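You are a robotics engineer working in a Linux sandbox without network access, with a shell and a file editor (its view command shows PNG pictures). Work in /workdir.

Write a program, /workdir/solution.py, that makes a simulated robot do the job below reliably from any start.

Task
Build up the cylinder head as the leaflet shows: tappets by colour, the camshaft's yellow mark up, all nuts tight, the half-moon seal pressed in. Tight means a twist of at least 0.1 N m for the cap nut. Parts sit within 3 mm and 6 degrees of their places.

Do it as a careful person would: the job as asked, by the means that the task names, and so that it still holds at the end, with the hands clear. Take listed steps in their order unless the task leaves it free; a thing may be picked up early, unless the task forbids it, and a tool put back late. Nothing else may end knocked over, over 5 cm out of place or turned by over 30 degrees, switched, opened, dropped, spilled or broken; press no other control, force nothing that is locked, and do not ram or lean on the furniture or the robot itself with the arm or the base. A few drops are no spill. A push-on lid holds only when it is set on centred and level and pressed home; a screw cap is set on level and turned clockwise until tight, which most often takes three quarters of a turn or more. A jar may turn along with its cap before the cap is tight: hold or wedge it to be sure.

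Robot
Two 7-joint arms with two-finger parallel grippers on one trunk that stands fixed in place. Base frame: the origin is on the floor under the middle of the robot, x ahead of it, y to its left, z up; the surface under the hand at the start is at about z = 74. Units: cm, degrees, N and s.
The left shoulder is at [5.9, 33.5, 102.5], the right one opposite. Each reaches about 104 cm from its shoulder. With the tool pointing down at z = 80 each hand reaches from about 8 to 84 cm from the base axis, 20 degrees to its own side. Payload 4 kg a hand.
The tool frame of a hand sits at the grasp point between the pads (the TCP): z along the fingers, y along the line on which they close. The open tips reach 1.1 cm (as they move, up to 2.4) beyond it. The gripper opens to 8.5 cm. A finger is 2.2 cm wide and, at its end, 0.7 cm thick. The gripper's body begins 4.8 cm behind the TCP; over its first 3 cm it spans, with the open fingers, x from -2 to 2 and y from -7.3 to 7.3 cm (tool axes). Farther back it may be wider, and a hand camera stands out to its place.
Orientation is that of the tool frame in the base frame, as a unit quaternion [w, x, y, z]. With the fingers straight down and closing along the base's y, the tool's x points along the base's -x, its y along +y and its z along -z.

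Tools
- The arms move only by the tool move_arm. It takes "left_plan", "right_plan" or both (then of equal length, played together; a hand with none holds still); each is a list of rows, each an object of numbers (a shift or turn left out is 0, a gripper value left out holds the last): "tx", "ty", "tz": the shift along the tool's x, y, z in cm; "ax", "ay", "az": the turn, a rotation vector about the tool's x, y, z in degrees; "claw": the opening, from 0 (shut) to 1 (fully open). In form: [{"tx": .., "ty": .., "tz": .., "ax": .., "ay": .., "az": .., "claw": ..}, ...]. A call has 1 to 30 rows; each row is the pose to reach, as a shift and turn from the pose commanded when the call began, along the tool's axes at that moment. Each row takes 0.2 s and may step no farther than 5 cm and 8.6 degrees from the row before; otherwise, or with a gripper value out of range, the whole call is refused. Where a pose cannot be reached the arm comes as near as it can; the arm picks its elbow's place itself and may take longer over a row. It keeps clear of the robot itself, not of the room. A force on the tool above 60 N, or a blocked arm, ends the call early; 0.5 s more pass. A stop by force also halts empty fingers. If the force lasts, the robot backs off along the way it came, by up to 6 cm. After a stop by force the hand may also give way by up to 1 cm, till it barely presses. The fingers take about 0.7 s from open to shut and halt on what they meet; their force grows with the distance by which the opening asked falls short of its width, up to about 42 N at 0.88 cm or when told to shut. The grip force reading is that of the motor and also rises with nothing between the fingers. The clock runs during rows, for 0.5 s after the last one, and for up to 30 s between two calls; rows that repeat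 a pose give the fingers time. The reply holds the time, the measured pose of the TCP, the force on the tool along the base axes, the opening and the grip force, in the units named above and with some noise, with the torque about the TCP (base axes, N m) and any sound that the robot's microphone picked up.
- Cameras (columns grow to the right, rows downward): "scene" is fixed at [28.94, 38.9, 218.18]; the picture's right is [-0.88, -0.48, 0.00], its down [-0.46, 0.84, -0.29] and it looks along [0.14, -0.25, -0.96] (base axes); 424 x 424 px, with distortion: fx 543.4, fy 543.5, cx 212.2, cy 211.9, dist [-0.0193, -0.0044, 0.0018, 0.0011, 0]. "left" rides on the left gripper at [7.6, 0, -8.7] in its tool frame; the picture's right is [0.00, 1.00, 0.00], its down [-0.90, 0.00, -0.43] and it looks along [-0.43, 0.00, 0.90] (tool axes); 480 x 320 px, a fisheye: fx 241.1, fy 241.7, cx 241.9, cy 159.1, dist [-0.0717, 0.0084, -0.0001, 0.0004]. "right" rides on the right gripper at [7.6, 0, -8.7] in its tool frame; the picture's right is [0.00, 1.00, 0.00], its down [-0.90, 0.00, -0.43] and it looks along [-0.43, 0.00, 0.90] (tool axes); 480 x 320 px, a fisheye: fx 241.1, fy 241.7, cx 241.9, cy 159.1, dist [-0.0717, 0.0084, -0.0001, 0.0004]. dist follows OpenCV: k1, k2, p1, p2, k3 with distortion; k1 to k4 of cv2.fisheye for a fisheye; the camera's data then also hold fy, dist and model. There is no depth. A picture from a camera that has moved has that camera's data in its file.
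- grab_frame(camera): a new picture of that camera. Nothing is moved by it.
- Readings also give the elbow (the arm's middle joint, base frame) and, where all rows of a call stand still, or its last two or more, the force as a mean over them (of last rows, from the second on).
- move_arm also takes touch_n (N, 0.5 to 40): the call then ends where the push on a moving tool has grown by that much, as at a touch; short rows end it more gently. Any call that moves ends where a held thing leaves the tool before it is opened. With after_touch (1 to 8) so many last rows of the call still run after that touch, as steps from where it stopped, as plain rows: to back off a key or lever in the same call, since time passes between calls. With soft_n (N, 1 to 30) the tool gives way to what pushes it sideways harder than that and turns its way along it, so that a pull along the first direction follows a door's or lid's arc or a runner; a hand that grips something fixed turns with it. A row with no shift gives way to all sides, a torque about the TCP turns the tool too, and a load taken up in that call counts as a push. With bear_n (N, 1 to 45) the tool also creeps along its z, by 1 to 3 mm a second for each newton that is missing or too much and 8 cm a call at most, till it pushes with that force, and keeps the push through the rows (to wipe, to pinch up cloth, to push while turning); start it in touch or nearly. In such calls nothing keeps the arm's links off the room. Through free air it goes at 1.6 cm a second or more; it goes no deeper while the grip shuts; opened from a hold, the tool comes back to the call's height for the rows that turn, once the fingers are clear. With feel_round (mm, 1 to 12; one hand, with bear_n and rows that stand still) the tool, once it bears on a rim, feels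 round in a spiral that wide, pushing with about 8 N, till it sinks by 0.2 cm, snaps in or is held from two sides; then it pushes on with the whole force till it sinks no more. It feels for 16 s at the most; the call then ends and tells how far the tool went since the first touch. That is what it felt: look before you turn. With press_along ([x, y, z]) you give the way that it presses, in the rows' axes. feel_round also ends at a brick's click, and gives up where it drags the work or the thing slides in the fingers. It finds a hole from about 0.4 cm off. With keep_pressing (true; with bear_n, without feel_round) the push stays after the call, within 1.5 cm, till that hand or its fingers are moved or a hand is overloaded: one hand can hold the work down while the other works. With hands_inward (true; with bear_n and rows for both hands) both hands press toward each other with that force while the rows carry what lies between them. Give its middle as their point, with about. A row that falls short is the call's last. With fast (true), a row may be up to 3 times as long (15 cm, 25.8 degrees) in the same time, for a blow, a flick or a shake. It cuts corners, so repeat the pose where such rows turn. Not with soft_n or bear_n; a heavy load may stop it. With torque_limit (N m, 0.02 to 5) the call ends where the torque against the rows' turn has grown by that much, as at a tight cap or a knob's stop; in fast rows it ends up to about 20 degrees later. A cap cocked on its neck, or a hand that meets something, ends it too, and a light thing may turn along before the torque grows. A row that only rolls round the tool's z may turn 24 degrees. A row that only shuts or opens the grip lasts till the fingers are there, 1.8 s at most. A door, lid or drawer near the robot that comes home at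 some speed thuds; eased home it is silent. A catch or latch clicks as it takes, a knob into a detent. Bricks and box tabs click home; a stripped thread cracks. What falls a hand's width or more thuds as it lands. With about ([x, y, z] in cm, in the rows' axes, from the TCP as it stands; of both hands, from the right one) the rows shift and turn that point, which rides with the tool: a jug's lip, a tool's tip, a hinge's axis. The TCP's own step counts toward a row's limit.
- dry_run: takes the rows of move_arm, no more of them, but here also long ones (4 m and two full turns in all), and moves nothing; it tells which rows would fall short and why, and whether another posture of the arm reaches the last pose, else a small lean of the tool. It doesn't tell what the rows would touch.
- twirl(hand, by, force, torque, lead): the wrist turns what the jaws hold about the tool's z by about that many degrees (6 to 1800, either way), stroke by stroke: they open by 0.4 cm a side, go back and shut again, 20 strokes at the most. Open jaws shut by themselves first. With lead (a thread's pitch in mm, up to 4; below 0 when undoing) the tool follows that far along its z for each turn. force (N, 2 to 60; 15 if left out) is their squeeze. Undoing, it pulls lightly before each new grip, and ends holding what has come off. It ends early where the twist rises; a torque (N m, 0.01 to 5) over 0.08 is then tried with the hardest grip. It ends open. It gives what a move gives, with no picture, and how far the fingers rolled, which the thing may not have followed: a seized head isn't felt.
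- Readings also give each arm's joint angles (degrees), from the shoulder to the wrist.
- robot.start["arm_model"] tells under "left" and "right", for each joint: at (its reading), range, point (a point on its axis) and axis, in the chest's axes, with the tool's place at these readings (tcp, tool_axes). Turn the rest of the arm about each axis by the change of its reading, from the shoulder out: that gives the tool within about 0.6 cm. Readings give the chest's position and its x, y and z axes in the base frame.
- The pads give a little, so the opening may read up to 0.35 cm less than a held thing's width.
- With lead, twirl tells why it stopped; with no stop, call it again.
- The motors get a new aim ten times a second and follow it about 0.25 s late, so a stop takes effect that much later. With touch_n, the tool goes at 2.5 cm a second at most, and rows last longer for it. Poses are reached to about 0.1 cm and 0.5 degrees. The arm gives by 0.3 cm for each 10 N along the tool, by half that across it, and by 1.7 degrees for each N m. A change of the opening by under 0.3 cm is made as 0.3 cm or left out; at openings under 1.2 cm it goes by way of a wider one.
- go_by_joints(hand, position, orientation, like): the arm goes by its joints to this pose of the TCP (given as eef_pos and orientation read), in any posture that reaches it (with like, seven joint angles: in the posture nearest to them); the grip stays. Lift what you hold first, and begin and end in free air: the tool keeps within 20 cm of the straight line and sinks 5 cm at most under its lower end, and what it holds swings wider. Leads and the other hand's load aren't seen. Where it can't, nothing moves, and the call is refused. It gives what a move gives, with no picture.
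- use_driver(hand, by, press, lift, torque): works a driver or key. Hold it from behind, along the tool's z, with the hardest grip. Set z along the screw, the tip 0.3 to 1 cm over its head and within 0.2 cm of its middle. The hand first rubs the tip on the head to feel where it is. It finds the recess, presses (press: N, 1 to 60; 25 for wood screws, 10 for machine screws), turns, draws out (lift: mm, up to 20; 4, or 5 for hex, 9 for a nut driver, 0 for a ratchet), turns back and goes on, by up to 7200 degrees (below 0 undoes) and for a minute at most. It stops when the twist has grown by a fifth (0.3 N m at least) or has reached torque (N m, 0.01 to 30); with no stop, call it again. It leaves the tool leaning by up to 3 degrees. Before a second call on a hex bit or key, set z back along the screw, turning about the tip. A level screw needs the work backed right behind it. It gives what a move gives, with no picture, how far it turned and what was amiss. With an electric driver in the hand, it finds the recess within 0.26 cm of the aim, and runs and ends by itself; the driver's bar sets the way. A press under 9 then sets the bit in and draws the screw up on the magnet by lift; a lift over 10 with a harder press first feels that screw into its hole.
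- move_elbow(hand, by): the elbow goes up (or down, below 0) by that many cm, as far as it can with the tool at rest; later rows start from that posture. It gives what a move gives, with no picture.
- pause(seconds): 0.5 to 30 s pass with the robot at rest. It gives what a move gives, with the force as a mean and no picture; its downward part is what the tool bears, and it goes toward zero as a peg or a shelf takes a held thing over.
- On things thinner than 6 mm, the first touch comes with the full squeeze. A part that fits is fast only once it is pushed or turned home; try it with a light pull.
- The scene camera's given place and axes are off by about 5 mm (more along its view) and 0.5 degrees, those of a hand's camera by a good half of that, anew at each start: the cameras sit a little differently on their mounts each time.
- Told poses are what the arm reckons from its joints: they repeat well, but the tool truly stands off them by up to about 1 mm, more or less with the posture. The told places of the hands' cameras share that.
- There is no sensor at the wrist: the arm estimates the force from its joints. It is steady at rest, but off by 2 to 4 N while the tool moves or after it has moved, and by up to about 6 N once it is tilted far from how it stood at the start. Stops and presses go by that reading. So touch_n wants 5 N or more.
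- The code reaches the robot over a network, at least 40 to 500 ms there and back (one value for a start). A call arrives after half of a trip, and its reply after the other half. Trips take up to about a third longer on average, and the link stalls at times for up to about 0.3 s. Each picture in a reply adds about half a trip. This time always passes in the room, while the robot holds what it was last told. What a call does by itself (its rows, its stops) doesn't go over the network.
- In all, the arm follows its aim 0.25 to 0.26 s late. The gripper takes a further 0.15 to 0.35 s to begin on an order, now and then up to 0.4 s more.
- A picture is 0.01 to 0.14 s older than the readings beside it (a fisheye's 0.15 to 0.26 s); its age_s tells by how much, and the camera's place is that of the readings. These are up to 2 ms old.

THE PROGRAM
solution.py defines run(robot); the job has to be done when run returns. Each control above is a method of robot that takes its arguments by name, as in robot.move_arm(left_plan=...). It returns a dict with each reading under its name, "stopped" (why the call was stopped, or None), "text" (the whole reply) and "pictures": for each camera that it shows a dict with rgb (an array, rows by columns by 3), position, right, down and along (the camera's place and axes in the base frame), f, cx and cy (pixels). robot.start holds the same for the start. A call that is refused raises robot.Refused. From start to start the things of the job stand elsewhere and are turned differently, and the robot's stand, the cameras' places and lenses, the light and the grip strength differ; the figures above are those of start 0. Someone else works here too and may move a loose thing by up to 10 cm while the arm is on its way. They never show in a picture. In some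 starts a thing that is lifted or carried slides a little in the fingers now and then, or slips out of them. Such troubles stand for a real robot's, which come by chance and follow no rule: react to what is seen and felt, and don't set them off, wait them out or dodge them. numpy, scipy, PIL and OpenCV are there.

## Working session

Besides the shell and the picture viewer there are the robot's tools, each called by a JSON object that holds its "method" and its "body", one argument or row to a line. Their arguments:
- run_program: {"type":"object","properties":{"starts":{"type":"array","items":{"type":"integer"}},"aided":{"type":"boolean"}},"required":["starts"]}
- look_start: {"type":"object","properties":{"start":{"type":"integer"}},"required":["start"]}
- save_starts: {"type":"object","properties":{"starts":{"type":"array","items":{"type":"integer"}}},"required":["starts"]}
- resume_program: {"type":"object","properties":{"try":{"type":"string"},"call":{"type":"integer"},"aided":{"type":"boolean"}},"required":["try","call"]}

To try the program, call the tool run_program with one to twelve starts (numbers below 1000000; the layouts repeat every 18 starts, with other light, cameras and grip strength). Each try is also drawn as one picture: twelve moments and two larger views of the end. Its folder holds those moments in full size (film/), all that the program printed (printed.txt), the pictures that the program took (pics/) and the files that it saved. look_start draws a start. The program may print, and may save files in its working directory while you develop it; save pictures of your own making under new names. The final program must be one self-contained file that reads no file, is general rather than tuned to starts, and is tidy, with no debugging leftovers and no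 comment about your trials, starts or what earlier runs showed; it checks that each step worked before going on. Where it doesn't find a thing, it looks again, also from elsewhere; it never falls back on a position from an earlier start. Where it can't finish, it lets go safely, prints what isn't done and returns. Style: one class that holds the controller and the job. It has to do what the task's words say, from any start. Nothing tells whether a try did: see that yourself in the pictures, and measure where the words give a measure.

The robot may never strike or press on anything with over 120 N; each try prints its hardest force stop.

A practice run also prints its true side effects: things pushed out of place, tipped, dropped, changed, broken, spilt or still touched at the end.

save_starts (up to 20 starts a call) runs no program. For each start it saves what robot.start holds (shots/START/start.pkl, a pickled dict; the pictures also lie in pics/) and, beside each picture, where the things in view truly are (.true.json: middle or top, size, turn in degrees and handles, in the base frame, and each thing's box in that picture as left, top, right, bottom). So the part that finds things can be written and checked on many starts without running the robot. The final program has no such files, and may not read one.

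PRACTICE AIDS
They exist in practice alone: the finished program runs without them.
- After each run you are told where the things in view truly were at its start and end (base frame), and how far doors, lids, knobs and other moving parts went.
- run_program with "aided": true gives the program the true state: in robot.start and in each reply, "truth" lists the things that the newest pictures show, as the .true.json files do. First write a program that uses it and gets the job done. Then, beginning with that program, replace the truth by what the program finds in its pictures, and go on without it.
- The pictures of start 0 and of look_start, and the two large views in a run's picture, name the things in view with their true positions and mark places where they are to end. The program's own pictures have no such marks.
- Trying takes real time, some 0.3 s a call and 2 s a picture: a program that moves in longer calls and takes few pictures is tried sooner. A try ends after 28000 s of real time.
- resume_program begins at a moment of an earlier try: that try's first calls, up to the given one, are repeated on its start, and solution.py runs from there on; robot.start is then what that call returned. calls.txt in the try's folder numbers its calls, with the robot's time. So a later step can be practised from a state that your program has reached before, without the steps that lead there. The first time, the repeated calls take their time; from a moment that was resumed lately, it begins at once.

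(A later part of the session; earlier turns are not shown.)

```bash
cd /workdir && cat p2e_search.py p2f_shape.py dev.py x_drop.py
```

```text
# ---------------------------------------------------------------- parts that have been dropped or moved

# Scores of a wire frame from which a part may be there, and from which it surely is.
FAINT, PLAIN = .21, .26


def arc(radius, count, start=0., end=360., middle=0.):
    return [middle * unit(0) + radius * unit(a) for a in np.linspace(start, end, count, endpoint=abs(end - start) < 360)]


def prism(corners, low, high, solid=True):
    """A prism's edges in short pieces: middle, extent and the normals of the two faces. Without `solid`, a hole's rims."""
    corners = np.array(corners, float)
    sides = np.roll(corners, -1, axis=0) - corners
    normals = np.cross(sides, UP) / np.linalg.norm(sides, axis=1, keepdims=True)
    edges = [(corner + z * UP, side, normal if solid else face, face)
             for corner, side, normal in zip(corners, sides, normals) for z, face in ((low, -UP), (high, UP))]
    if solid:
        edges += [(corner + low * UP, (high - low) * UP, a, b) for corner, a, b in zip(corners, normals, np.roll(normals, 1, axis=0))]
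    pieces = []
    for start, extent, a, b in edges:
        count = int(np.linalg.norm(extent) / 1.1) + 1
        pieces += [(start + (k + .5) / count * extent, extent / count, a, b) for k in range(count)]
    return np.array(pieces)


def wire_frame(kind):
    """A small part's edges about its middle, and the places and normals of patches that show its colour or bare steel."""
    length, width, height = np.array(SIZE[kind]) / 2
    upright = turn([90, 0, 0]).T
    patches, bare = [(.45 * unit(a), normal) for a in (0, 120, 240) for normal in np.r_[np.eye(3), -np.eye(3)]], []
    if kind == "cap":
        side = [(length, 0, 0), (length, 2 * height, 0), (-length, 2 * height, 0), (-length, 0, 0)] + arc(SHAFT_RADIUS, 7, 180, 0)
        edges = [prism(np.array(side) - [0, height, 0], -width, width) @ upright]
        edges += [prism(arc(HOLE_RADIUS[kind], 6, middle=x), -height, height, False) for x in (-STUD_V, STUD_V)]
        patches = [(x * unit(0) + width * normal, normal) for x in (-3.3, -1.5, 1.5, 3.3) for normal in (UP, -UP, unit(90), unit(270))]
    elif kind == "seal":
        edges = [prism(np.array(arc(length, 9, 180, 360)) + [0, height, 0], -width, width) @ upright]
    elif kind == "nut":
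        body, flange = prism(arc(.8, 6), .2 - height, height), prism(arc(length, 12), -height, .2 - height)
        edges = [body[body[:, 3, 2] > -.5], flange[flange[:, 3, 2] < .5], prism(arc(HOLE_RADIUS[kind], 6), -height, height, False)]
    else:
        edges = [prism(arc(length + .02, 14), -height, height), prism(arc(DISC_RADIUS[kind] + .04, 8), -height, height, False)[1::2]]
        patches, bare = ([(.6 * unit(a) + height * face, face) for a in range(0, 360, 60)] for face in (UP, -UP))
    edges = np.concatenate(edges)
    lengthwise = np.abs(edges[:, 1, 0]) > .7
    return Record(kind=kind, edges=edges, weights=np.where(lengthwise & (kind == "cap"), .3, 1.).astype(np.float32),
                  patches=np.array(patches + bare), bare=np.arange(len(patches + bare)) >= len(patches))


def edge_map(view, kind, blur):
    """For each pixel: its edge's direction as cosine and sine of twice the angle, whether it has the part's colour, and whether none."""
    picture, light = np.log(view.rgb.clip(0) + 25), strength(view.rgb, "light")
    dx, dy = (gaussian_filter(picture, (.8, .8, 0), order) for order in ((0, 1, 0), (1, 0, 0)))
    scale = cv2.dilate((dx ** 2 + dy ** 2).sum(2), np.ones((3, 3))) + .003
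    grey = np.ptp(view.rgb, axis=2) < .22 * light + 5
    if kind in ("cap", "camshaft"):
        own = grey & (light > 1.1 * cv2.blur(light, (61, 61)))
    else:
        own = colour_mask(view.rgb * 1.5, {"nut": "brass", "seal": "orange"}.get(kind, kind))
    layers = [(dy ** 2 - dx ** 2).sum(2) / scale, -2 * (dx * dy).sum(2) / scale, own, grey]
    return changed(view, layers=gaussian_filter(np.dstack(layers).astype(np.float32), (blur, blur, 0)))


def local_projection(view, places):
    """How a view shows the space close around each of these places."""
    pixels = project(view, places)
    slopes = np.stack([project(view, places + step) - project(view, places - step) for step in np.eye(3) / 2], -1)
    toward = (view.place - places) / np.linalg.norm(view.place - places, axis=1, keepdims=True)
    return Record(layers=view.layers, pixels=pixels.T[..., None].astype(np.float32),
                  slopes=slopes.swapaxes(0, 1).astype(np.float32), toward=toward.astype(np.float32))


def likeness(seen, frame, axes):
    """How well one view shows a wire frame with these axes at each place of a local projection."""
    def layers_at(points):
        return cv2.remap(seen.layers, *(seen.pixels + seen.slopes @ points.T), cv2.INTER_LINEAR)

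    points, extents, first, second = (frame.edges @ axes.T).astype(np.float32).swapaxes(0, 1)
    a, b = seen.toward @ first.T > 0, seen.toward @ second.T > 0
    dx, dy = seen.slopes @ extents.T
    length, layers = np.hypot(dx, dy) + 1e-6, layers_at(points)
    creases = ((first * second).sum(1) < .7) | (frame.kind in TAPPETS) & (first[:, 2] > .6)
    shown = ((a != b) | a & creases) * frame.weights
    edges = (shown * (layers[..., 0] * (dx ** 2 - dy ** 2) + layers[..., 1] * 2 * dx * dy) / length).sum(1) / (shown * length).sum(1)
    points, normals = (frame.patches @ axes.T).astype(np.float32).swapaxes(0, 1)
    shown = np.clip(4 * seen.toward @ normals.T - .6, 0, 1) * (normals[:, 2] > (.5 if frame.kind == "cap" else -1))
    colours = layers_at(points)[:, np.arange(len(points)), 2 + frame.bare] - np.where(frame.bare, 1, .75)
    return edges + .3 * (shown * colours).sum(1) / np.maximum(shown.sum(1), 4)


def resting_attitudes(kind):
    """Yaw and roll of the ways in which a part can rest, but for those that look alike."""
    if kind == "cap":
        return list(product(range(0, 180, 6), (0,)))
    upright = {"nut": (0, 20, 40), "seal": range(0, 180, 15)}.get(kind, (0,))
    return list(product(upright, (0, 180))) + list(product(range(0, 360, 15), (90,)))


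def climb(maps, frame, middle, axes, steps, tilts=True):
    """Shifts and turns a wire frame in ever smaller steps till the views show it best."""
    nudges = np.array(list(product((0, -1, 1), repeat=3)))
    turns = [0 * UP, UP, -UP] + [unit(a) for a in range(0, 360 * tilts, 90)]
    size = np.linalg.norm(frame.edges[:, 0], axis=1).mean()
    for step in steps:
        for _ in range(8):
            seen = [local_projection(view, middle + step * nudges) for view in maps]
            options = [turn(np.degrees(step / size) * way) @ axes for way in turns]
            scores = np.array([sum(likeness(s, frame, option) for s in seen) / (len(seen) + .5) for option in options])
            i, j = np.unravel_index(scores.argmax(), scores.shape)
            axes, middle = options[i], middle + step * nudges[j]
            if i == j == 0:
                break
    return Record(middle=middle, axes=axes, score=float(scores.max()))


def posed(kind, fit):
    """The part in a fitted pose. A slight slant is taken for an error of the fit, and so is a slight height over the bench."""
    along, _, top = fit.axes.T
    if kind not in ("cap", "seal") and abs(top[2]) < np.cos(np.radians(15)):
        along = unit(bearing(top) + 90)
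    part = new_part(kind, np.zeros(3), bearing(along), pitch=np.degrees(np.arcsin(along[2])))
    _, across, upward = part_axes(part).T
    roll = np.degrees(np.arctan2(-top @ across, top @ upward))
    part.roll = roll if abs(wrap(roll, 90)) > (22 if kind == "nut" else 15) else 90 * round(roll / 90)
    propped = kind == "cap" and min(abs(fit.middle[2] - SIZE[kind][2] / 2 - level) for level in (TABLE_Z, FLOOR_Z)) > .25
    part.pitch = part.pitch if abs(part.pitch) > (5 if propped else 18) else 0.
    part.point = fit.middle - middle_of(part)
    for level in (TABLE_Z, FLOOR_Z):
        gap = fit.middle[2] - extent(part)[2] / 2 - level
        part.point[2] -= gap if abs(gap) < .35 else 0
    return changed(part, examined=True, score=fit.score)


def fit_wire_frame(views, kind, places, visible):
    """The likeliest poses of a part with its middle near one of the places, best first; `visible` tells which view shows which."""
    frame = wire_frame(kind)
    rough, fine = ([edge_map(view, kind, blur) for view in views] for blur in (2., .5))
    attitudes = [part_axes(new_part(kind, None, *attitude)) for attitude in resting_attitudes(kind)]
    scores = np.zeros((len(attitudes), len(places)))
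    for view, shown in zip(rough, visible):
        for chunk in np.array_split(np.flatnonzero(shown), shown.sum() // 2000 + 1) if shown.any() else ():
            seen = local_projection(view, places[chunk])
            scores[:, chunk] += [likeness(seen, frame, axes) + .2 for axes in attitudes]
    scores /= visible.sum(0) + .5
    fits = []
    for _ in range(12 if len(places) else 0):
        i, j = np.unravel_index(scores.argmax(), scores.shape)
        alike = [axes[:, 2] @ attitudes[i][:, 2] > .8 for axes in attitudes]
        scores[np.ix_(alike, np.linalg.norm(places - places[j], axis=1) < 1.5)] = -1
        shown = np.flatnonzero(visible[:, j])
        for roll in (0, 90, 180, 270) if kind == "cap" else (0,):
            fit = climb([rough[k] for k in shown], frame, places[j], attitudes[i] @ turn([roll, 0, 0]), (.2,), False)
            fits.append(posed(kind, climb([fine[k] for k in shown], frame, fit.middle, fit.axes, (.16, .08, .04))))
    return sorted(fits, key=lambda fit: -fit.score)


def how_plain(view, part):
    """How well a view shows a small part within a quarter of a centimetre of its pose."""
    places = middle_of(part) + [(x, y, 0) for x, y in product(np.linspace(-.24, .24, 13), repeat=2)]
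    return float(likeness(local_projection(edge_map(view, part.kind, .8), places), wire_frame(part.kind), part_axes(part)).max())


def shaft_edges():
    """Points of the camshaft, along it, across the line of sight and toward the camera. Their weights tell how its edges run there:
    lengthwise on the bare shaft, crosswise at the steps. They cancel out along any plain straight edge.
    """
    cams = [u - SHAFT_SEAT_U for u, _ in BORES]
    steps = [(u + side * .6, CAM_RADIUS) for u in cams for side in (-1, 1)] + [(u, CAM_RADIUS) for u in SHAFT_COLLARS]
    steps += [(SHAFT_TIP, SHAFT_RADIUS)] * 2 + [(SHAFT_MARK - .55, SHAFT_RADIUS), (SHAFT_MARK + .45, FLANGE_RADIUS)]
    across = np.linspace(-.9, .9, 5)
    edges = [(u, w, np.sqrt(radius ** 2 - w ** 2), -1 / len(steps)) for u, radius in steps for w in across]
    edges += [(u, w, np.sqrt(SHAFT_RADIUS ** 2 - w ** 2), 1 / len(SHAFT_BARE)) for u in SHAFT_BARE for w in across]
    return np.array(edges)[:, :3], np.array(edges)[:, 3] / len(across)


def normalised(vectors):
    return vectors / np.linalg.norm(vectors, axis=-1, keepdims=True)


def shaft_likeness(maps, points, ways):
    """How well the edge maps show a camshaft at each of these points, with its flange in each of these directions."""
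    edges, weights = shaft_edges()
    total, shown = 0, 1.5
    for view in maps:
        across = normalised(np.cross(view.place - points, ways))
        places = points[:, None] + edges @ np.stack([ways, across, np.cross(ways, across)], 1)
        pixels = project(view, places).astype(np.float32)
        dx, dy = normalised(project(view, places + .2 * ways[:, None]) - pixels).T
        layers = cv2.remap(view.layers, pixels[..., 0], pixels[..., 1], cv2.INTER_LINEAR).T
        seen = in_picture(view, places, 8, True) * weights
        lengthwise = seen.T * (layers[0] * (dx ** 2 - dy ** 2) + layers[1] * 2 * dx * dy)
        total = total + lengthwise[weights > 0].sum(0) + np.minimum(lengthwise[weights < 0].sum(0), 0)
        shown = shown + np.abs(seen).sum(1)
    return 2 * total / shown


def sight_shaft(view, z):
    """The point and direction at which one view looks most like a camshaft that lies level at this height."""
    plan, (edges, weights) = plan_view(view, at_height(view.place, z + 1.2), 36, 8), shaft_edges()
    layers = (edge_map(plan, "camshaft", 1.2).layers * in_picture(view, plan.points, 8, True)[..., None])[::2, ::2]
    points = slide_to_height(view, plan.points[::2, ::2], z).reshape(-1, 3)
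    best = 0, None, None
    for yaw in range(0, 360, 2):
        patterns = np.zeros((2, 149, 149), np.float32)
        columns, rows, _ = np.rint(turn(yaw * UP) @ edges.T * 4 + 74).astype(int)
        np.add.at(patterns, ((weights < 0) * 1, rows, columns), weights)
        lengthwise = layers[..., :2] @ unit(2 * yaw)[:2].astype(np.float32)
        bare, steps = (cv2.filter2D(lengthwise, -1, pattern, borderType=cv2.BORDER_CONSTANT) for pattern in patterns)
        match = bare + np.minimum(steps, 0)
        best = max(best, (match.max(), points[match.argmax()], unit(yaw)), key=lambda sight: sight[0])
    return best[1:]


def climb_shaft(maps, point, way, steps):
    """Shifts and swings a camshaft in ever smaller steps till the edge maps show it best."""
    nudges = np.array(list(product((0, -1, 1), repeat=5)))
    nudges = nudges[np.abs(nudges).sum(1) <= 2]
    for step in steps:
        for _ in range(8):
            across = normalised(np.cross(UP, way))
            frame = np.array([way, across, np.cross(way, across)])
            points, ways = point + step * nudges[:, :3] @ frame, normalised(way + step / 10 * nudges[:, 3:] @ frame[1:])
            scores = shaft_likeness(maps, points, ways)
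            point, way = points[scores.argmax()], ways[scores.argmax()]
            if scores.argmax() == 0:
                break
    return changed(new_part("camshaft", point, bearing(way), pitch=np.degrees(np.arcsin(way[2]))), score=scores.max())


def find_shaft(views):
    """The camshaft's likeliest pose but for its roll: what one view shows is slid and swung along its lines of sight till all agree."""
    rough, fine = ([edge_map(view, "camshaft", blur) for view in views] for blur in (1.3, .5))
    best = Record(score=0.)
    for z in (REST_Z, 75.9, 79., 81.5, RIM_Z, 87., 89.):
        for view in views:
            point, way = sight_shaft(view, z)
            across = normalised(np.cross(view.place - point, way))
            middles = slide_to_height(view, np.tile(point - SHAFT_SEAT_U * way, (9, 1)), z + np.linspace(-2, 2, 9))
            ways = [side * turn(swing * across) @ way for swing in range(-24, 25, 2) for side in (-1, 1)]
            middles, ways = np.array(list(product(middles, ways))).swapaxes(0, 1)
            scores = shaft_likeness(rough, middles + SHAFT_SEAT_U * ways, ways)
            k = scores.argmax()
            if scores[k] > .5 * best.score:
                best = max(best, climb_shaft(fine, middles[k] + SHAFT_SEAT_U * ways[k], ways[k], (.3, .15)), key=lambda shaft: shaft.score)
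        if best.score > .185:
            break
    return best


# ======== dev only
import pickle, time, os, functools, traceback
LOG = None; SHOW = 3; GATE = False; BUDGET = 6000
def log(*a): print(*a, file=LOG, flush=True)
def note(*a): log('      #%d' % len(PX.log), *[fmt(x) for x in a])
class Proxy:
    def __init__(s, robot, tape=None, upto=None):
        s.r = robot; s.log = []; s.tape = tape; s.upto = upto; s.t0 = time.time()
        s.start = tape[0] if tape else robot.start
        s.log.append(dict(s.start)); s.Refused = getattr(robot, 'Refused', RuntimeError); s.t = 0
    def __getattr__(s, name):
        def call(**kw):
            n = len(s.log)
            if s.tape and n <= s.upto:
                if n >= len(s.tape): raise EOFError('tape end')
                nm, k, out = s.tape[n]
                if nm != name: raise EOFError('tape diverged at %d: %s vs %s' % (n, nm, name))
            else:
                if time.time() - s.t0 > BUDGET: raise TimeoutError('budget')
                out = getattr(s.r, name)(**kw)
                out = {k: ({c: dict(p) for c, p in v.items()} if k == 'pictures' else v) for k, v in out.items()}
            s.log.append((name, kw, out)); s.t = out.get('t', s.t)
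            st = out.get('stopped') or ''
            if (st and 'as much as was asked' not in st) or out.get('heard'): log('   !! call', n, name, st[:200], '| heard', out.get('heard'))
            extra = [l for l in out.get('text', '').split('\n') if l and not l.startswith(('left', 'right', 'chest', 't:', 'stopped', 'heard'))]
            if extra and name not in ('grab_frame', 'move_elbow'): log('   .. call', n, name, [e[:200] for e in extra])
            return out
        return call
    def dump(s):
        for k in range(0, len(s.log), 150): pickle.dump(s.log[k:k + 150], open('tape%02d.pkl' % (k // 150), 'wb'))
def load_tape(run):
    import glob
    return [x for f in sorted(glob.glob(f'/workdir/runs/{run}/tape*.pkl')) for x in pickle.load(open(f, 'rb'))]
def fmt(x):
    if isinstance(x, np.ndarray): return str(np.round(x.astype(float), 2).tolist()).replace(', ', ',') if x.size <= 6 else 'arr'
    if isinstance(x, (float, np.floating)): return round(float(x), 2)
    if isinstance(x, Record):
        d = vars(x)
        if 'rgb' in d: return 'view'
        if 'entry' in d: return x.name
        if 'release' in d: return 'grip(%d,w%.1f,c%.2f)%s' % (bearing(x.axes[:, 0]), x.width, x.cost, '>%d'%x.release if x.release else '')
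        return '{' + ' '.join('%s' % fmt(v) if k in ('kind', 'point', 'hand', 'part', 'grip') else '%s=%s' % (k, fmt(v)) for k, v in d.items() if k not in ('points', 'axes', 'failed', 'examined') and not (k in ('pitch', 'roll') and 'kind' in d and v == 0)) + '}'
    if isinstance(x, (list, tuple)): return '[' + ','.join(str(fmt(v)) for v in x) + ']' if len(x) <= 7 else 'list%d' % len(x)
    return x
PX = None
def traced(f, name, skip, args=True):
    @functools.wraps(f)
    def g(*a, **k):
        n = len(PX.log)
        try: r = f(*a, **k)
        except Exception as e:
            log('[%d-%d t%d] %s %s RAISED %r' % (n, len(PX.log) - 1, PX.t, name, fmt(a[skip:]), e)); raise
        log(('[%d-%d t%d] %s %s -> %s' % (n, len(PX.log) - 1, PX.t, name, fmt(a[skip:]) if args else '', fmt(r)))[:330]); return r
    return g
def trace(methods, funcs=''):
    for m in methods.split(): setattr(HeadBuilder, m, traced(getattr(HeadBuilder, m), m, 1))
    for m in funcs.split(): globals()[m] = traced(globals()[m], m, 9)
def dev_run(robot, tape=None, upto=None, main=None):
    global PX, LOG
    LOG = open('log.txt', 'w')
    PX = Proxy(robot, tape, upto)
    trace('approach pick choose_spot fit examine_shaft', 'fit_mount')
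    old = HeadBuilder.list_parts
    def lp(s, v, k):
        old(s, v, k); log('parts', ' '.join(fmt(p) for p in s.loose)); log('hints', ' '.join(fmt(p) for p in s.hints))
    HeadBuilder.list_parts = lp
    j = HeadBuilder(PX)
    try: (main or HeadBuilder.build)(j)
    except Exception: log(traceback.format_exc()); print(traceback.format_exc()[-400:])
    finally:
        PX.dump(); log('real', time.time() - PX.t0, 'sim', PX.t)

def main(j):
    rng = np.random.default_rng(int(j.robot.start['pictures']['left']['f'] * 1000))
    dropped = set(); old = j.route; oldfit = j.fit; cur = []
    for s in j.steps[3]: s.z = s.rest
    def fit(seat): cur[:] = [seat]; oldfit(seat)
    j.fit = fit
    def route(hand, *a):
        poses = old(hand, *a); seat = cur[0] if cur else None
        if j.held and seat.name not in dropped and flat_distance(a[0], j.part_at(seat).point) < 3:
            dropped.add(seat.name)
            if rng.random() > DROP[seat.kind]: return poses
            ks = [k for k, p in enumerate(poses) if seat.kind == 'camshaft' or clearance(at_height(p[0], 0)[None], head_boxes(j.head)[:1]) < 6]
            k = max(int(rng.choice(ks)) - 3, 0)
            j.play(hand, poses[:k]); start, axes = j.pose(hand); rows = []
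            for point, target in poses[k:k + 4]:
                row = dict(zip(("tx", "ty", "tz", "ax", "ay", "az"), np.r_[axes.T @ (point - start), turn_of(axes.T @ target)].tolist())); rows.append(row)
            for row in rows: row['claw'] = min((j.held.opening + 1.) / 8.5, 1)
            j.reading = j.robot.move_arm(**{hand + '_plan': rows}); note('NOTE drop', seat.name, np.array(head_coordinates(j.head, j.pose(hand)[0])), j.pose(hand)[0][2])
            j.lose(j.held_part()); j.held = None
            raise Mishap('dropped')
        return poses
    j.route = route
    oldmo = j.make_out
    def mo(views, kind, place, radius):
        r = oldmo(views, kind, place, radius)
        N = {'red': 'exhaust tappet', 'blue': 'inlet tappet', 'cap': 'bearing cap', 'nut': 'cap nut', 'seal': 'half-moon seal', 'camshaft': 'camshaft'}[kind]
        known = [middle_of(p) for p in j.listed(kind) + [j.part_at(s) for s in j.seats(True) if s.kind == kind]]
        tr = {tuple(t['centre']): t for e in PX.log[-14:] for t in e[2].get('truth', []) if t['name'] == N and all(np.linalg.norm(k - t['centre']) > .8 for k in known)}
        uv = lambda p: np.r_[head_coordinates(j.head, p), p[2]].round(1)
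        note('TRUTH', [(uv(t['centre']), t['yaw'], t['tilt']) for t in tr.values()], r and (uv(middle_of(r)), round(r.yaw), round(r.roll), round(r.pitch), r.score))
        return r
    j.make_out = mo
    oldcomb = j.comb
    j.comb = lambda kind, places, least: oldcomb(kind, places[:5], least)
    j.build()
DROP = dict(red=.4, blue=.4, cap=.5, nut=.5, seal=.5, camshaft=.8)
```

```bash
cd /workdir && sed -n 1,290p p3_robot.py
```

```text
class Mishap(Exception):
    """A try at a step went wrong; it may be made again."""


class Trouble(Exception):
    """A step cannot be done."""


class HeadBuilder:
    """Controls both arms and builds up the cylinder head."""

    def __init__(self, robot):
        self.robot = robot
        self.reading = robot.start
        chest = np.array(robot.start["chest position"], float)
        self.shoulder = {hand: chest + robot.start["arm_model"][hand]["point"][1] for hand in HANDS}
        self.mount = {hand: np.zeros(6) for hand in HANDS}
        self.balance = {hand: colour_balance(robot.start["pictures"][hand]) for hand in HANDS}
        self.parked = set()
        self.head, self.head_for = None, {}
        self.bench, self.holders, self.leaflet = None, [], []
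        self.loose, self.stuck, self.hints, self.held = [], [], [], None
        self.steps, self.snapped = leaflet_steps(), False

    # ------------------------------------------------------------ arms

    def pose(self, hand):
        w, x, y, z = self.reading[hand + "_orientation"]
        return np.array(self.reading[hand + "_eef_pos"], float), Rotation.from_quat([x, y, z, w]).as_matrix()

    def opening(self, hand):
        return self.reading[hand + "_opening"]

    def outward(self, hand, point):
        return bearing(point - self.shoulder[hand])

    def wrist(self, point, axes):
        return point - WRIST_TO_TCP * axes[:, 2]

    def wrist_roll(self, hand, point, axes):
        """The roll that the wrist needs for a pose: 0 with the camera outward, 180 at the joint's limit."""
        return wrap(heading_and_swing(axes)[0] - self.outward(hand, self.wrist(point, axes)))

    def present_roll(self, hand):
        joint = -SIDE[hand] * self.reading[hand + "_joint angles"][6]
        return joint + wrap(self.wrist_roll(hand, *self.pose(hand)) - joint)

    def wrist_bend(self, hand, point, axes):
        """The angle between forearm and tool that a pose needs with the elbow up."""
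        arm = self.wrist(point, axes) - self.shoulder[hand]
        length = np.clip(np.linalg.norm(arm), *ARM_REACH)
        bend = np.arccos((FOREARM ** 2 + length ** 2 - UPPER_ARM ** 2) / (2 * FOREARM * length))
        slope = np.arcsin(arm[2] / length) - bend
        return np.degrees(np.arccos((np.cos(slope) * unit(bearing(arm)) + np.sin(slope) * UP) @ axes[:, 2]))

    def reachable(self, hand, point, axes, spare=0.):
        """Whether the arm can take a pose with its elbow up, clear of the trunk and with every joint within its range."""
        arm = self.wrist(point, axes) - self.shoulder[hand]
        return (ARM_REACH[0] + spare < np.linalg.norm(arm) < ARM_REACH[1] - spare and SIDE[hand] * bearing(arm) > -62
                and self.wrist_bend(hand, point, axes) < 110 and abs(self.wrist_roll(hand, point, axes)) < 165)

    def within_reach(self, hand, point, axes):
        """The point, drawn toward the shoulder if the arm is too short for it."""
        arm = self.wrist(point, axes) - self.shoulder[hand]
        excess = np.hypot(arm[0], arm[1]) - np.sqrt(ARM_REACH[1] ** 2 - arm[2] ** 2)
        return point - max(excess, 0) * unit(bearing(arm))

    def overhead(self, hand, point, axes):
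        """The pose at travelling height over this one, with as much of its slant as the wrist allows there."""
        heading, swing = heading_and_swing(axes)
        for share in np.linspace(1, 0, 11):
            axes = turn(share * swing) @ tool_axes(heading)
            above = self.within_reach(hand, at_height(point, max(TRAVEL_Z, point[2])), axes)
            if self.wrist_bend(hand, above, axes) < 112:
                break
        return above, axes

    def play(self, hand, poses, opening=None, **options):
        """Runs through poses given in the base frame, in as few calls as may be. Tells if something stopped the arm."""
        while poses:
            start, axes = self.pose(hand)
            rows = []
            for point, target in poses[:30]:
                swing = turn_of(axes.T @ target)
                if rows and np.linalg.norm(swing) > 160:
                    break
                row = dict(zip(("tx", "ty", "tz", "ax", "ay", "az"), np.r_[axes.T @ (point - start), swing].tolist()))
                if opening is not None:
                    row["claw"] = min(opening / FULL_OPENING, 1.)
                rows.append(row)
            self.reading = self.robot.move_arm(**{hand + "_plan": rows}, **options)
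            self.snapped |= "snap" in str(self.reading.get("heard"))
            self.notice_loss()
            if "left the tool" in str(self.reading["stopped"]):
                poses = poses[len(rows) - 1:]
            elif self.reading["stopped"]:
                return True
            else:
                poses = poses[len(rows):]
            if poses:
                poses = line(self.pose(hand), poses[0], 4.5)[:-1] + poses
        return False

    def notice_loss(self):
        """Notices from the fingers' opening that the held part has slipped out."""
        hold = self.held
        if hold and (self.opening(hold.hand) < hold.opening - .4 or "left the" in str(self.reading["stopped"])):
            self.lose(self.held_part())
            self.held = None
            raise Mishap(f"the {hold.part.kind} has slipped out of the fingers")

    def move(self, hand, point, axes=None, step=3., opening=None):
        start = self.pose(hand)
        if self.play(hand, line(start, (point, start[1] if axes is None else axes), step), opening):
            raise Mishap(f"a move of the {hand} arm was stopped: {self.reading['stopped']}")

    def feel(self, hand, point, axes=None, step=.25, force=7.):
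        """Moves till the tool touches something. Tells if it did."""
        start = self.pose(hand)
        return self.play(hand, line(start, (point, start[1] if axes is None else axes), step), touch_n=force)

    def draw_back(self, hand, distance):
        point, axes = self.pose(hand)
        self.move(hand, point - distance * axes[:, 2], step=2.)

    def set_jaws(self, hand, opening):
        self.play(hand, [self.pose(hand)], opening)

    def route(self, hand, point, axes, step, turn_step):
        """Up, across clear of the leaflet with the wrist turning the way that its joint allows, and down."""
        start, end = self.pose(hand), (point, axes)
        above_start, above_end = self.overhead(hand, *start), self.overhead(hand, *end)
        swept = wrap(self.outward(hand, point) - self.outward(hand, start[0]))
        wanted = self.wrist_roll(hand, *end) - self.present_roll(hand) + swept
        spin = wanted + wrap(heading_and_swing(axes)[0] - heading_and_swing(start[1])[0] - wanted)
        for bow in (0, 5, 10, 15, 20):
            across = line(above_start, above_end, step / (1 + bow / 10), turn_step, spin)
            bows = bow * np.sin(np.linspace(0, np.pi, len(across) + 1))[1:]
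            across = [(self.within_reach(hand, p - b * unit(0), a), a) for (p, a), b in zip(across, bows)]
            gaps = clearance(carried(gripper_points(FULL_OPENING), [above_start] + across), self.leaflet)
            if len(across) < 4 or gaps.min() >= min(3, gaps[0] - .5, gaps[-1] - .5):
                break
        up = line(start, above_start, 4.) + [above_start] if above_start[0][2] > start[0][2] + .3 else []
        down = [above_end] + line(above_end, end, 4.) if above_end[0][2] > point[2] + .3 else []
        return up + across + down

    def go(self, hand, point, axes, opening=None):
        brisk = self.held is None
        poses = self.route(hand, point, axes, *((8., 16.) if brisk else (3.5, 7.)))
        if self.play(hand, poses, opening, fast=brisk):
            raise Mishap(f"the {hand} arm was stopped on its way: {self.reading['stopped']}")

    def travel(self, hand, point, axes, opening=None, tolerance=1.5):
        """Takes a hand to a pose over the bench, with the other one out of its way."""
        self.park(HANDS[hand == "left"])
        if self.held is None and self.twisted(hand):
            self.park(hand)
        self.parked.discard(hand)
        self.go(hand, point, axes, opening)
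        if abs(self.reading[hand + "_joint angles"][2]) > 45:
            self.reading = self.robot.move_elbow(hand=hand, by=20)
        if np.linalg.norm(self.pose(hand)[0] - point) > tolerance:
            raise Mishap(f"the {hand} arm fell short")

    def twisted(self, hand):
        """Whether the arm has drifted far from its plain posture with the elbow up."""
        joints = self.reading[hand + "_joint angles"]
        return abs(joints[0] + SIDE[hand] * self.outward(hand, self.wrist(*self.pose(hand)))) > 85 or abs(joints[4]) > 120

    def park(self, hand):
        if hand in self.parked and not self.twisted(hand):
            return
        point, axes = np.array([38., 62 * SIDE[hand], 103.]), tool_axes(-20 * SIDE[hand])
        self.go(hand, point, axes)
        if self.twisted(hand):
            x, y, z, w = Rotation.from_matrix(axes).as_quat()
            self.reading = self.robot.go_by_joints(hand=hand, position=point.tolist(), orientation=[w, x, y, z],
                                                   like=[-42, 17, 0, 91, 0, 72, 62])
        self.parked.add(hand)

    # ------------------------------------------------------------ looking

    def look(self, hand):
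        self.reading = self.robot.pause(seconds=.6)
        self.notice_loss()
        picture = self.robot.grab_frame(camera=hand)["pictures"][hand]
        return make_view(picture, self.mount[hand], self.balance[hand])

    def viewpoint(self, hand, target, distance, heading, tilt):
        """A pose that aims the camera at a target, as near to this tilt and distance as the arm takes with ease."""
        best, least = None, np.inf
        obstacles = [b for b in self.solids() if b.point[2] > FLOOR_Z] if self.bench else []
        lowest = TABLE_Z + HOVER if self.bench else TRAVEL_Z - 2
        for slant, further, pull in product(range(-10, 56, 5), (0, 5, 10), (0, 5, 10, 20, -5, -10, -20)):
            cost = abs(slant - tilt) + 2 * further + 4 * abs(pull)
            axes = tool_axes(heading, slant)
            sight = axes @ turn([0, -CAMERA_TILT, 0]) @ UP
            point = target - (distance + further) * sight - axes @ CAMERA_IN_TOOL - pull * unit(self.outward(hand, target))
            arm = self.wrist(point, axes) - self.shoulder[hand]
            if cost < least and point[2] > lowest and np.hypot(arm[0], arm[1]) > 27 + .4 * arm[2] and self.reachable(hand, point, axes, 1.):
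                if clearance(carried(gripper_points(FULL_OPENING), [(point, axes)]), obstacles)[0] > 3:
                    best, least = (point, axes), cost
        return best

    def look_at(self, hand, target, distance, heading=None, tilt=CAMERA_TILT):
        """A view of a target, in a list that is empty if the arm can't get one."""
        pose = self.viewpoint(hand, target, distance, self.outward(hand, target) if heading is None else heading, tilt)
        if pose is None:
            return []
        self.travel(hand, *pose, FULL_OPENING, np.inf)
        return [self.look(hand)]

    def look_round(self, target, distance):
        """Slanting views of a place from all sides."""
        views = []
        for hand in sorted(HANDS, key=lambda hand: -SIDE[hand] * target[1]):
            for roll, tilt in ((135, -10), (70, -10), (0, -10), (0, 55), (-70, -10), (-135, -10)) if len(views) < 4 else ():
                views += self.look_at(hand, target, distance, self.outward(hand, target) + roll, tilt)
        return views

    def locate_head(self):
        views = [make_view(self.robot.start["pictures"][hand], balance=self.balance[hand]) for hand in HANDS]
        for hand, x, y in (("right", 55, -5), ("left", 55, 10), ("right", 45, -15), ("left", 65, 0), ("left", 45, 15), (None, 0, 0)):
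            self.head = find_head(views)
            if self.head:
                return
            views += self.look_at(hand, np.array([x, y, TABLE_Z]), 44) if hand else []
        raise Trouble("the head was not found")

    def overview(self, hand):
        """Views from high up of the hand's half of the bench."""
        side, views = SIDE[hand], []
        for u, v in ((6, -15), (4, 11), (23, 10), (42, 17), (45, -6), (25, -12)):
            target = on_head(self.head, u * side, v, TABLE_Z)
            views += self.look_at(hand, target, 42, self.outward(hand, target) + 15 * side)
        return views

    def calibrate(self, hand, views):
        """Learns how the hand's camera sits, and where this arm finds the head, from views of the dots."""
        side = SIDE[hand]
        stations = ((2, 25, 130, 0), (1, 25, 60, 0), (0, 27, 0, 25), (2, 25, -50, 0), (3, 25, -125, 0),
                    (0, 30, 90, 15), (0, 30, -90, 15), (5, 32, 20, 10), (-4, 28, 30, 20))
        sightings = [(view, see_dots(view, self.head)) for view in views]
        for count, (u, distance, roll, tilt) in enumerate(stations, 1):
            target = on_head(self.head, u * side, DOT_V, FLOOR_Z)
            for view in self.look_at(hand, target, distance, self.outward(hand, target) + roll * side, tilt):
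                sightings.append((view, see_dots(view, self.head)))
            if count >= 5 and sum(len(dots) >= 2 for _, dots in sightings[len(views):]) >= 5:
                mount, head, error = fit_mount(sightings, self.head)
                if error < .6:
                    self.mount[hand], self.head_for[hand], self.head = mount, head, head
                    return [remounted(view, mount) for view, _ in sightings]
        raise Trouble(f"the {hand} camera could not be calibrated")

    def survey(self):
        """Finds the head, what stands around it and the loose parts."""
        self.locate_head()
        views = [view for hand in ("right", "left") for view in self.calibrate(hand, self.overview(hand))]
        self.bench = map_bench(views)
        self.holders, self.leaflet = wooden_holders(self.bench), leaflet(self.bench, self.head)
        self.list_shaft([view for view in views if view.place[2] > TABLE_Z + 36])
        self.list_parts(views, SIZE)

    # ------------------------------------------------------------ keeping track of the parts

    def list_shaft(self, views):
        """Lists the camshaft, going first by the views that are aimed nearest to the head."""
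        views = sorted(views, key=lambda v: flat_distance(slide_to_height(v, v.place + v.axes[:, 2], TABLE_Z), self.head.origin))
        for count in (6, len(views)):
            shaft = find_shaft(views[:count])
            note("NOTE shaft", shaft)
            if shaft.score > .16:
                return self.loose.append(shaft)

    def list_parts(self, views, kinds):
        """Lists the small parts that stand on the bench. What only one view shows is kept as a hint."""
        plans = [plan_view(view, at_height(view.place, TABLE_Z + 2.2), 38, 7) for view in views]
        for kind in kinds:
            sights = [(view, seen) for view, plan in zip(views, plans) for seen in spot(view, plan, kind)]
            found = [thing for thing in match_sights(sights, TABLE_Z - 1, TABLE_Z + 6.5) if self.lies_free(thing.point)]
            self.loose += filter(None, (self.standing(kind, thing) for thing in found))
            unexplained = [seen for _, seen in sights if clearance(seen.point[None], self.solids()) > 2.5]
            self.hints += [changed(new_part(kind, seen.point, seen.yaw), followed=False) for seen in unexplained[:3]]

    def lies_free(self, point):
        """Whether a thing seen here is neither a picture on the leaflet nor a gleam on the head or the camshaft."""
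        shaft = [b for part in self.listed("camshaft") for b in part_boxes(part)]
        return clearance(point[None], self.leaflet + head_boxes(self.head)[:1]) > 0 and clearance(point[None], shaft) > 1
```

```bash
cd /workdir && sed -n 290,560p p3_robot.py
```

```text
        return clearance(point[None], self.leaflet + head_boxes(self.head)[:1]) > 0 and clearance(point[None], shaft) > 1

    def standing(self, kind, thing):
        """A part that stands where a thing was seen, on the bench or in its holder; None if it is too high for that."""
        top = TABLE_Z + SIZE[kind][2]
        if clearance(at_height(thing.point, TABLE_Z)[None], self.holders) < -1.3:
            top += HOLDER_LIFT.get(kind, 0)
        if thing.point[2] < top + 1:
            return new_part(kind, at_height(thing.point, top), thing.yaw)

    def listed(self, kind):
        return [part for part in self.loose if part.kind == kind]

    def forget(self, part):
        self.loose = [other for other in self.loose if other is not part]

    def lose(self, part):
        """Takes a part off the list, to be looked for where it was last."""
        self.forget(part)
        self.hints.insert(0, changed(part, followed=False))

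    def seats(self, done):
        return [seat for step in self.steps for seat in step if seat.done == done]

    def part_at(self, seat):
        return new_part(seat.kind, on_head(self.head, seat.u, seat.v, seat.z), self.head.yaw + 90 * (seat.kind == "camshaft"))

    def solids(self, but=()):
        """The head, the leaflet and the known parts, loose or fitted."""
        parts = [part for part in self.loose + self.stuck if all(part is not other for other in but)]
        parts += [self.part_at(seat) for seat in self.seats(done=True)]
        return head_boxes(self.head) + self.leaflet + [b for part in parts for b in part_boxes(part)]

    def grounds(self, place, radius):
        """Points around a place on which a part may rest: on the bench, on the holders and in the head."""
        steps = np.arange(-radius, radius, .4)
        flat = at_height(place, 0) + [(x, y, 0) for x in steps for y in steps if np.hypot(x, y) < radius]
        in_head, on_wood = clearance(flat[:, None], head_boxes(self.head)[:1]) < 0, clearance(flat[:, None], self.holders) < .5
        levels = [(~in_head, TABLE_Z)] + [(on_wood, TABLE_Z + rise) for rise in (.8, 1.7, 2.6)]
        levels += [(in_head, FLOOR_Z + rise) for rise in (0, 1.1, 2.4, 3.5, 4.4)]
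        return np.vstack([flat[where] + z * UP for where, z in levels])

    def make_out(self, views, kind, place, radius):
        """What looks most like an unlisted part of this kind around a place or at its seats, in any attitude, or None."""
        step = next(step for step in self.steps if any(seat.kind == kind for seat in step))
        solids = self.solids(but=[part for part in self.loose if part.kind in set(SIZE) - {seat.kind for seat in step}])
        rise, grounds = (SIZE[kind][1] + SIZE[kind][2]) / 4, self.grounds(place, radius)
        at_seats = np.array([on_head(self.head, seat.u, seat.v, z - rise) for seat in step if not seat.done
                             for z in np.linspace(seat.z, seat.entry, 4)])
        places = grounds + rise * UP
        places = np.vstack([places[clearance(places[:, None], solids) > .5 * rise], at_seats])
        screens = [b for b in head_boxes(self.head) + self.leaflet if b.half.max() > 5]
        visible = np.array([in_picture(view, places, 12, True) & (np.linalg.norm(places - view.place, axis=1) < 36)
                            & (clearance(np.linspace(places + rise * UP, view.place, 32, axis=1)[:, 1:20], screens) > .1)
                            for view in views], bool).reshape(len(views), len(places))
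        enough = visible.sum(0) >= 2

        def plausible(fit):
            middle = middle_of(fit)
            borne = np.linalg.norm(grounds - middle + extent(fit)[2] / 2 * UP, axis=1).min() < .8
            return borne and clearance(middle[None], solids) > .5 * rise or np.linalg.norm(at_seats - middle, axis=1).min() < .6

        fits = list(filter(plausible, fit_wire_frame(views, kind, places[enough], visible[:, enough])))
        note("made out", place, len(views), [f for k, f in enumerate(fits) if all(flat_distance(middle_of(f), middle_of(g)) > 1 or angle_between(part_axes(f), part_axes(g)) > 60 for g in fits[:k])][:SHOW])
        return fits[0] if fits and fits[0].score > FAINT else None

    def search(self, kind):
        """Follows the hints to missing parts. With none in sight then, it looks over the bench from above and at last from close by."""
        wanted = sum(seat.kind == kind and not seat.trouble for seat in self.seats(done=False))
        hints = [hint for hint in self.hints if hint.kind == kind]
        for hint in hints:
            if len(self.listed(kind)) < wanted and not hint.followed:
                self.comb(kind, [hint.point], PLAIN)
                hint.followed = True
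        if not self.listed(kind):
            self.list_parts(self.overview("right") + self.overview("left"), [kind])
        if not self.listed(kind):
            grid = [on_head(self.head, u, v, 0) for u in range(-50, 51, 20) for v in (-16, 3, 22)]
            self.comb(kind, sorted(grid, key=lambda place: flat_distance(place, hints[0].point if hints else self.head.origin)), FAINT)

    def comb(self, kind, places, least):
        """Examines one place after another till a part shows plainly, and lists the best find."""
        best = Record(score=least)
        for place in places:
            part = self.examine(kind, place, 14)
            if part and flat_distance(part.point, place) > 5:
                part = self.examine(kind, part.point, 4)
            best = part if part and part.score > best.score else best
            if best.score > PLAIN:
                break
        if best.score > least:
            for knocked_away in [part for part in self.loose if flat_distance(part.point, best.point) < 1.5 and part.kind in SIZE]:
                self.lose(knocked_away)
            best.failed = next((hint.failed for hint in self.hints if hint.kind == kind and flat_distance(hint.point, best.point) < 1), [])
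            self.loose.append(best)

    def search_shaft(self):
        """Looks for the camshaft from above, and then from all sides where it was last."""
        if not self.listed("camshaft"):
            self.list_shaft(self.overview("right") + self.overview("left"))
        if not self.listed("camshaft"):
            place = next((hint.point for hint in self.hints if hint.kind == "camshaft"), self.head.origin)
            self.list_shaft(self.look_round(at_height(place, REST_Z), 33))

    def shaft_in_saddles(self, hand, seat):
        """The camshaft as it lies in the head, with a roll of 180 if its mark doesn't show; None if it isn't there."""
        head, views = self.head_for[hand], []
        shaft = changed(new_part("camshaft", on_head(head, seat.u, seat.v, seat.z), head.yaw + 90), examined=True)
        for turned in (0, 40, -40):
            target = shaft.point + 11 * unit(shaft.yaw)
            views += self.look_at(hand, target, 24, self.outward(hand, target) + turned)
            mark = fit_mark(views, shaft) if views else None
            note("mark", mark, views and fit_shaft(views, shaft, .3).score)
            if mark:
                return changed(shaft, point=shaft.point + mark.shift * unit(shaft.yaw), roll=mark.roll)
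        return changed(shaft, roll=180.) if views and fit_shaft(views, shaft, .3).score > .12 else None

    def examine(self, kind, place, radius):
        over_head = clearance(at_height(place, 0)[None], head_boxes(self.head)[:1]) < 0
        return self.make_out(self.look_round(at_height(place, (FLOOR_Z if over_head else TABLE_Z) + 1), 22), kind, place, radius)

    def find_again(self, view, part):
        """Brings a standing part's place up to date from a view from above."""
        sights = [seen for seen in spot(view, plan_view(view, part.point, 6, 10), part.kind) if flat_distance(seen.point, part.point) < 1.5]
        below_top = .6 * UP * (part.kind == "nut")
        for seen in sights:
            exact = measure(view, changed(part, point=slide_to_height(view, seen.point, (part.point - below_top)[2]) + below_top, yaw=seen.yaw))
            if exact:
                part.point, part.yaw = exact.point, exact.yaw
                return
        self.lose(part)
        raise Mishap(f"the {part.kind} is no longer where it was seen")

    def examine_shaft(self, hand, shaft):
        """Measures the loose camshaft's pose and, if its mark shows, as much of its roll as one grip can make up for."""
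        heading, along = self.head.yaw + wrap(shaft.yaw + 90 - self.head.yaw, 180), shaft_axes(shaft)[0]
        aslant = self.look_at(hand, shaft.point - 3 * along, 27, heading, 0)
        views = self.look_at(hand, shaft.point + 11 * along, 26, heading) + self.look_at(hand, shaft.point - 2 * along, 27, heading)
        fit = views and climb_shaft([edge_map(view, "camshaft", .5) for view in views + aslant], shaft.point, along, (.3, .15, .07, .03))
        note("NOTE close", fit)
        if not fit or fit.score < .23:
            self.lose(shaft)
            raise Mishap("the camshaft is no longer where it was seen")
        if abs(fit.point[2] - REST_Z) < .35 and abs(fit.pitch) < 1.5:
            fit = changed(fit, point=at_height(fit.point, REST_Z), pitch=0.)
        fit = fit_shaft(views, fit, .6)
        mark = fit_mark(views, fit)
        shaft.point, shaft.yaw, shaft.pitch = fit.point, fit.yaw, fit.pitch
        shaft.roll = float(np.clip(mark.roll, -12, 12)) if mark else 0.
        if mark and abs(mark.roll) < 30 and abs(mark.shift) < .3:
            shaft.point = shaft.point + mark.shift / 2 * along

    # ------------------------------------------------------------ planning

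    def holders_around(self, part):
        """The wooden holders, as far as the gripper must keep off them when it takes this part."""
        raised = part.kind == "camshaft" or middle_of(part)[2] - extent(part)[2] / 2 > TABLE_Z + .5
        holders = [b for b in self.holders if clearance(at_height(part.point, TABLE_Z)[None], [b]) > (.5 if raised else -1.3)]
        if part.kind == "seal" and stands_upright(part) and len(holders) < len(self.holders):
            holders.append(box(part.point - .1 * UP, part.yaw, 5.5, .4))
        return holders

    def best_grasp(self, hands, part, ways, obstacles, least_room):
        """The best of these grips that one of the hands can reach and see into with this much room to spare, or None."""
        near = [b for b in obstacles if clearance(part.point[None], [b]) < 28 and b.point[2] > part.point[2] - 4]
        tall = [b for b in near if b.point[2] > part.point[2] + 2]
        ends = [part.point + side * (STUD_V if part.kind == "cap" else 0) * unit(part.yaw) for side in (-1, 1)]
        poses = [grip_pose(part, grip) for grip in ways]
        fingers = np.array([carried(gripper_points(grip.gap)[:100], [pose])[0] for grip, pose in zip(ways, poses)]).reshape(-1, 100, 3)
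        hopefuls, best = [], None
        for hand, (grip, (point, axes), room) in product(hands, zip(ways, poses, clearance(fingers, near))):
            if room > least_room:
                roll = abs(self.wrist_roll(hand, point, axes))
                cost = grip.cost + roll / 600 + .3 * (roll > 145) - .1 * SIDE[hand] * np.sign(point[1])
                cost += sum(max(1 - angle_between(axes, tried) / 45, 0) for tried in part.failed)
                hopefuls.append(Record(hand=hand, part=part, grip=grip, room=min(room, AMPLE_ROOM), cost=cost))
        for grasp in sorted(hopefuls, key=lambda grasp: grasp.cost - grasp.room):
            if best and grasp.room - grasp.cost <= best.score:
                break
            point, axes = grip_pose(part, grasp.grip)
            needed = max(least_room, best.score + grasp.cost if best else least_room)
            for back in (0, 1.5, 3, 5, 8, HOVER):
                if grasp.room > needed:
                    placed = carried(gripper_points(grasp.grip.gap), [grip_pose(part, grasp.grip, back)])[0]
                    grasp.room = min(grasp.room, float(clearance(placed, near))) if placed[:, 2].min() > TABLE_Z + .05 else -1
            if grasp.room > needed and all(self.reachable(grasp.hand, point - back * axes[:, 2], axes, .5) for back in (0, HOVER)):
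                camera = point + axes @ (CAMERA_IN_TOOL - 2 * UP)
                blind = clearance(np.vstack([np.linspace(end, camera, 12)[2:] for end in ends]), tall) < .7
                grasp.score = grasp.room - grasp.cost - .2 * blind
                if (part.examined or not blind) and (best is None or grasp.score > best.score):
                    best = grasp
        return best

    def fitting_hands(self, seat):
        return [hand for hand in HANDS if self.reachable(hand, on_head(self.head, seat.u, seat.v, 93.), tool_axes(0), .8)]

    def best_drag(self, part, obstacles, least_room):
        """A way to slide a part with the finger tips to where it can be gripped with more room, or None."""
        outline = middle_of(part) + .85 * wire_frame(part.kind).edges[:, 0] @ part_axes(part).T
        ways, best = list(cramped_grips(part, leans=[0])), None
        for distance, direction in product((.7, 1.4, 2.1, 2.8), range(0, 360, 30)):
            shift = distance * unit(self.head.yaw + direction)
            if least_room < .6 and clearance(np.vstack([outline + shift / 2, outline + 1.1 * shift]), obstacles) > 0:
                onward = self.best_grasp(HANDS, changed(part, point=part.point + shift, failed=[]), ways, obstacles, least_room)
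                swept = [changed(b, point=b.point - share * shift) for b in obstacles for share in (0, .5, 1)]
                drag = onward and self.best_grasp(HANDS, part, list(dragging_grips(part)), swept, .05)
                if drag:
                    best, least_room = changed(drag, shift=shift), onward.room + .1
        return best

    def grasp_in_manner(self, manner, seat, part):
        heavy, failures = part.kind == "camshaft", len(part.failed)
        hands = self.fitting_hands(seat) if manner == "direct" or heavy else HANDS
        solids = self.solids(but=[part])
        obstacles = solids + self.holders_around(part)
        if manner == "direct" and stands_upright(part) and failures < 2:
            return self.best_grasp(hands, part, [grip for grip in grips(part) if grip.fitting], obstacles, .3)
        if manner == "indirect" and failures < 3:
            return self.best_grasp(hands, part, grips(part), obstacles, .3)
        if manner == "by feel" and heavy:
            return self.best_grasp(hands, part, grips(part), solids, 0.)
        if heavy or not part.examined:
            return None
        if manner == "cramped":
            return self.best_grasp(hands, part, grips(part) + list(cramped_grips(part)), obstacles, .15 + .1 * min(failures, 3))
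        if manner == "drag" and part.kind != "seal" and failures < 5:
            return self.best_drag(part, obstacles, .25 + .1 * min(failures, 3))
        if manner == "by feel":
            return self.best_grasp(hands, part, grips(part) + list(cramped_grips(part)), solids, -.2)

    def choose_grasp(self, seat, parts):
        """The best grasp that leads straight to the seat, or else the best with which to bring a part to a better place."""
        for manner in ("direct", "indirect", "cramped", "drag", "by feel"):
            options = list(filter(None, (self.grasp_in_manner(manner, seat, part) for part in parts)))
            if options:
                return changed(max(options, key=lambda option: option.score), manner="direct" if seat.kind == "camshaft" else manner)
        if parts[0].examined:
            self.forget(parts[0])
            self.stuck.append(parts[0])
            raise Trouble(f"the {seat.name} can't be gripped where it lies")
        self.lose(parts[0])
        raise Mishap(f"no grip was found for the {seat.name}")

    def choose_spot(self, hold, takers, avoid=()):
        """A pose in which to set the held part down on bare mat, from which one of the takers can go on with it; or None."""
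        bench, kind, roll = self.bench, hold.part.kind, hold.grip.release
        bare = cv2.distanceTransform(bench.mat.astype(np.uint8), cv2.DIST_L2, 5) / bench.scale
        spots = bench.points[::4, ::4][bare[::4, ::4] > 3]
        spots = spots[head_coordinates(self.head, spots)[1] > -20]
        obstacles = self.solids() + self.holders
        room = clearance(spots[:, None], obstacles + [box(point, 0, 2, 2) for point in avoid])
        worth = np.minimum(room, 4 + SIZE[kind][0] / 2) - np.linalg.norm(spots - self.pose(hold.hand)[0], axis=1) / 40
        heading = heading_and_swing(turn([roll, 0, 0]) @ hold.grip.axes)[0]
        onward = [grip for grip in grips(new_part(kind, None, 0., roll)) if grip.fitting or not grip.square]
        for place in spots[np.argsort(-worth)]:
            near = [hand for hand in takers if self.reachable(hand, at_height(place, 88), tool_axes(self.outward(hand, place)), 1.5)]
            for wrist in (0, 45, -45, 90, -90, 135, -135) if near else ():
                part = resting(kind, place, self.outward(hold.hand, place) + wrist - heading, roll)
                settled = part if is_fallen(part) else resting(kind, place, part.yaw)
                arriving = self.best_grasp([hold.hand], changed(part, point=part.point + UP), [hold.grip], obstacles, 1.)
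                if arriving and self.best_grasp(near, settled, onward, obstacles, 1.):
                    return part
```

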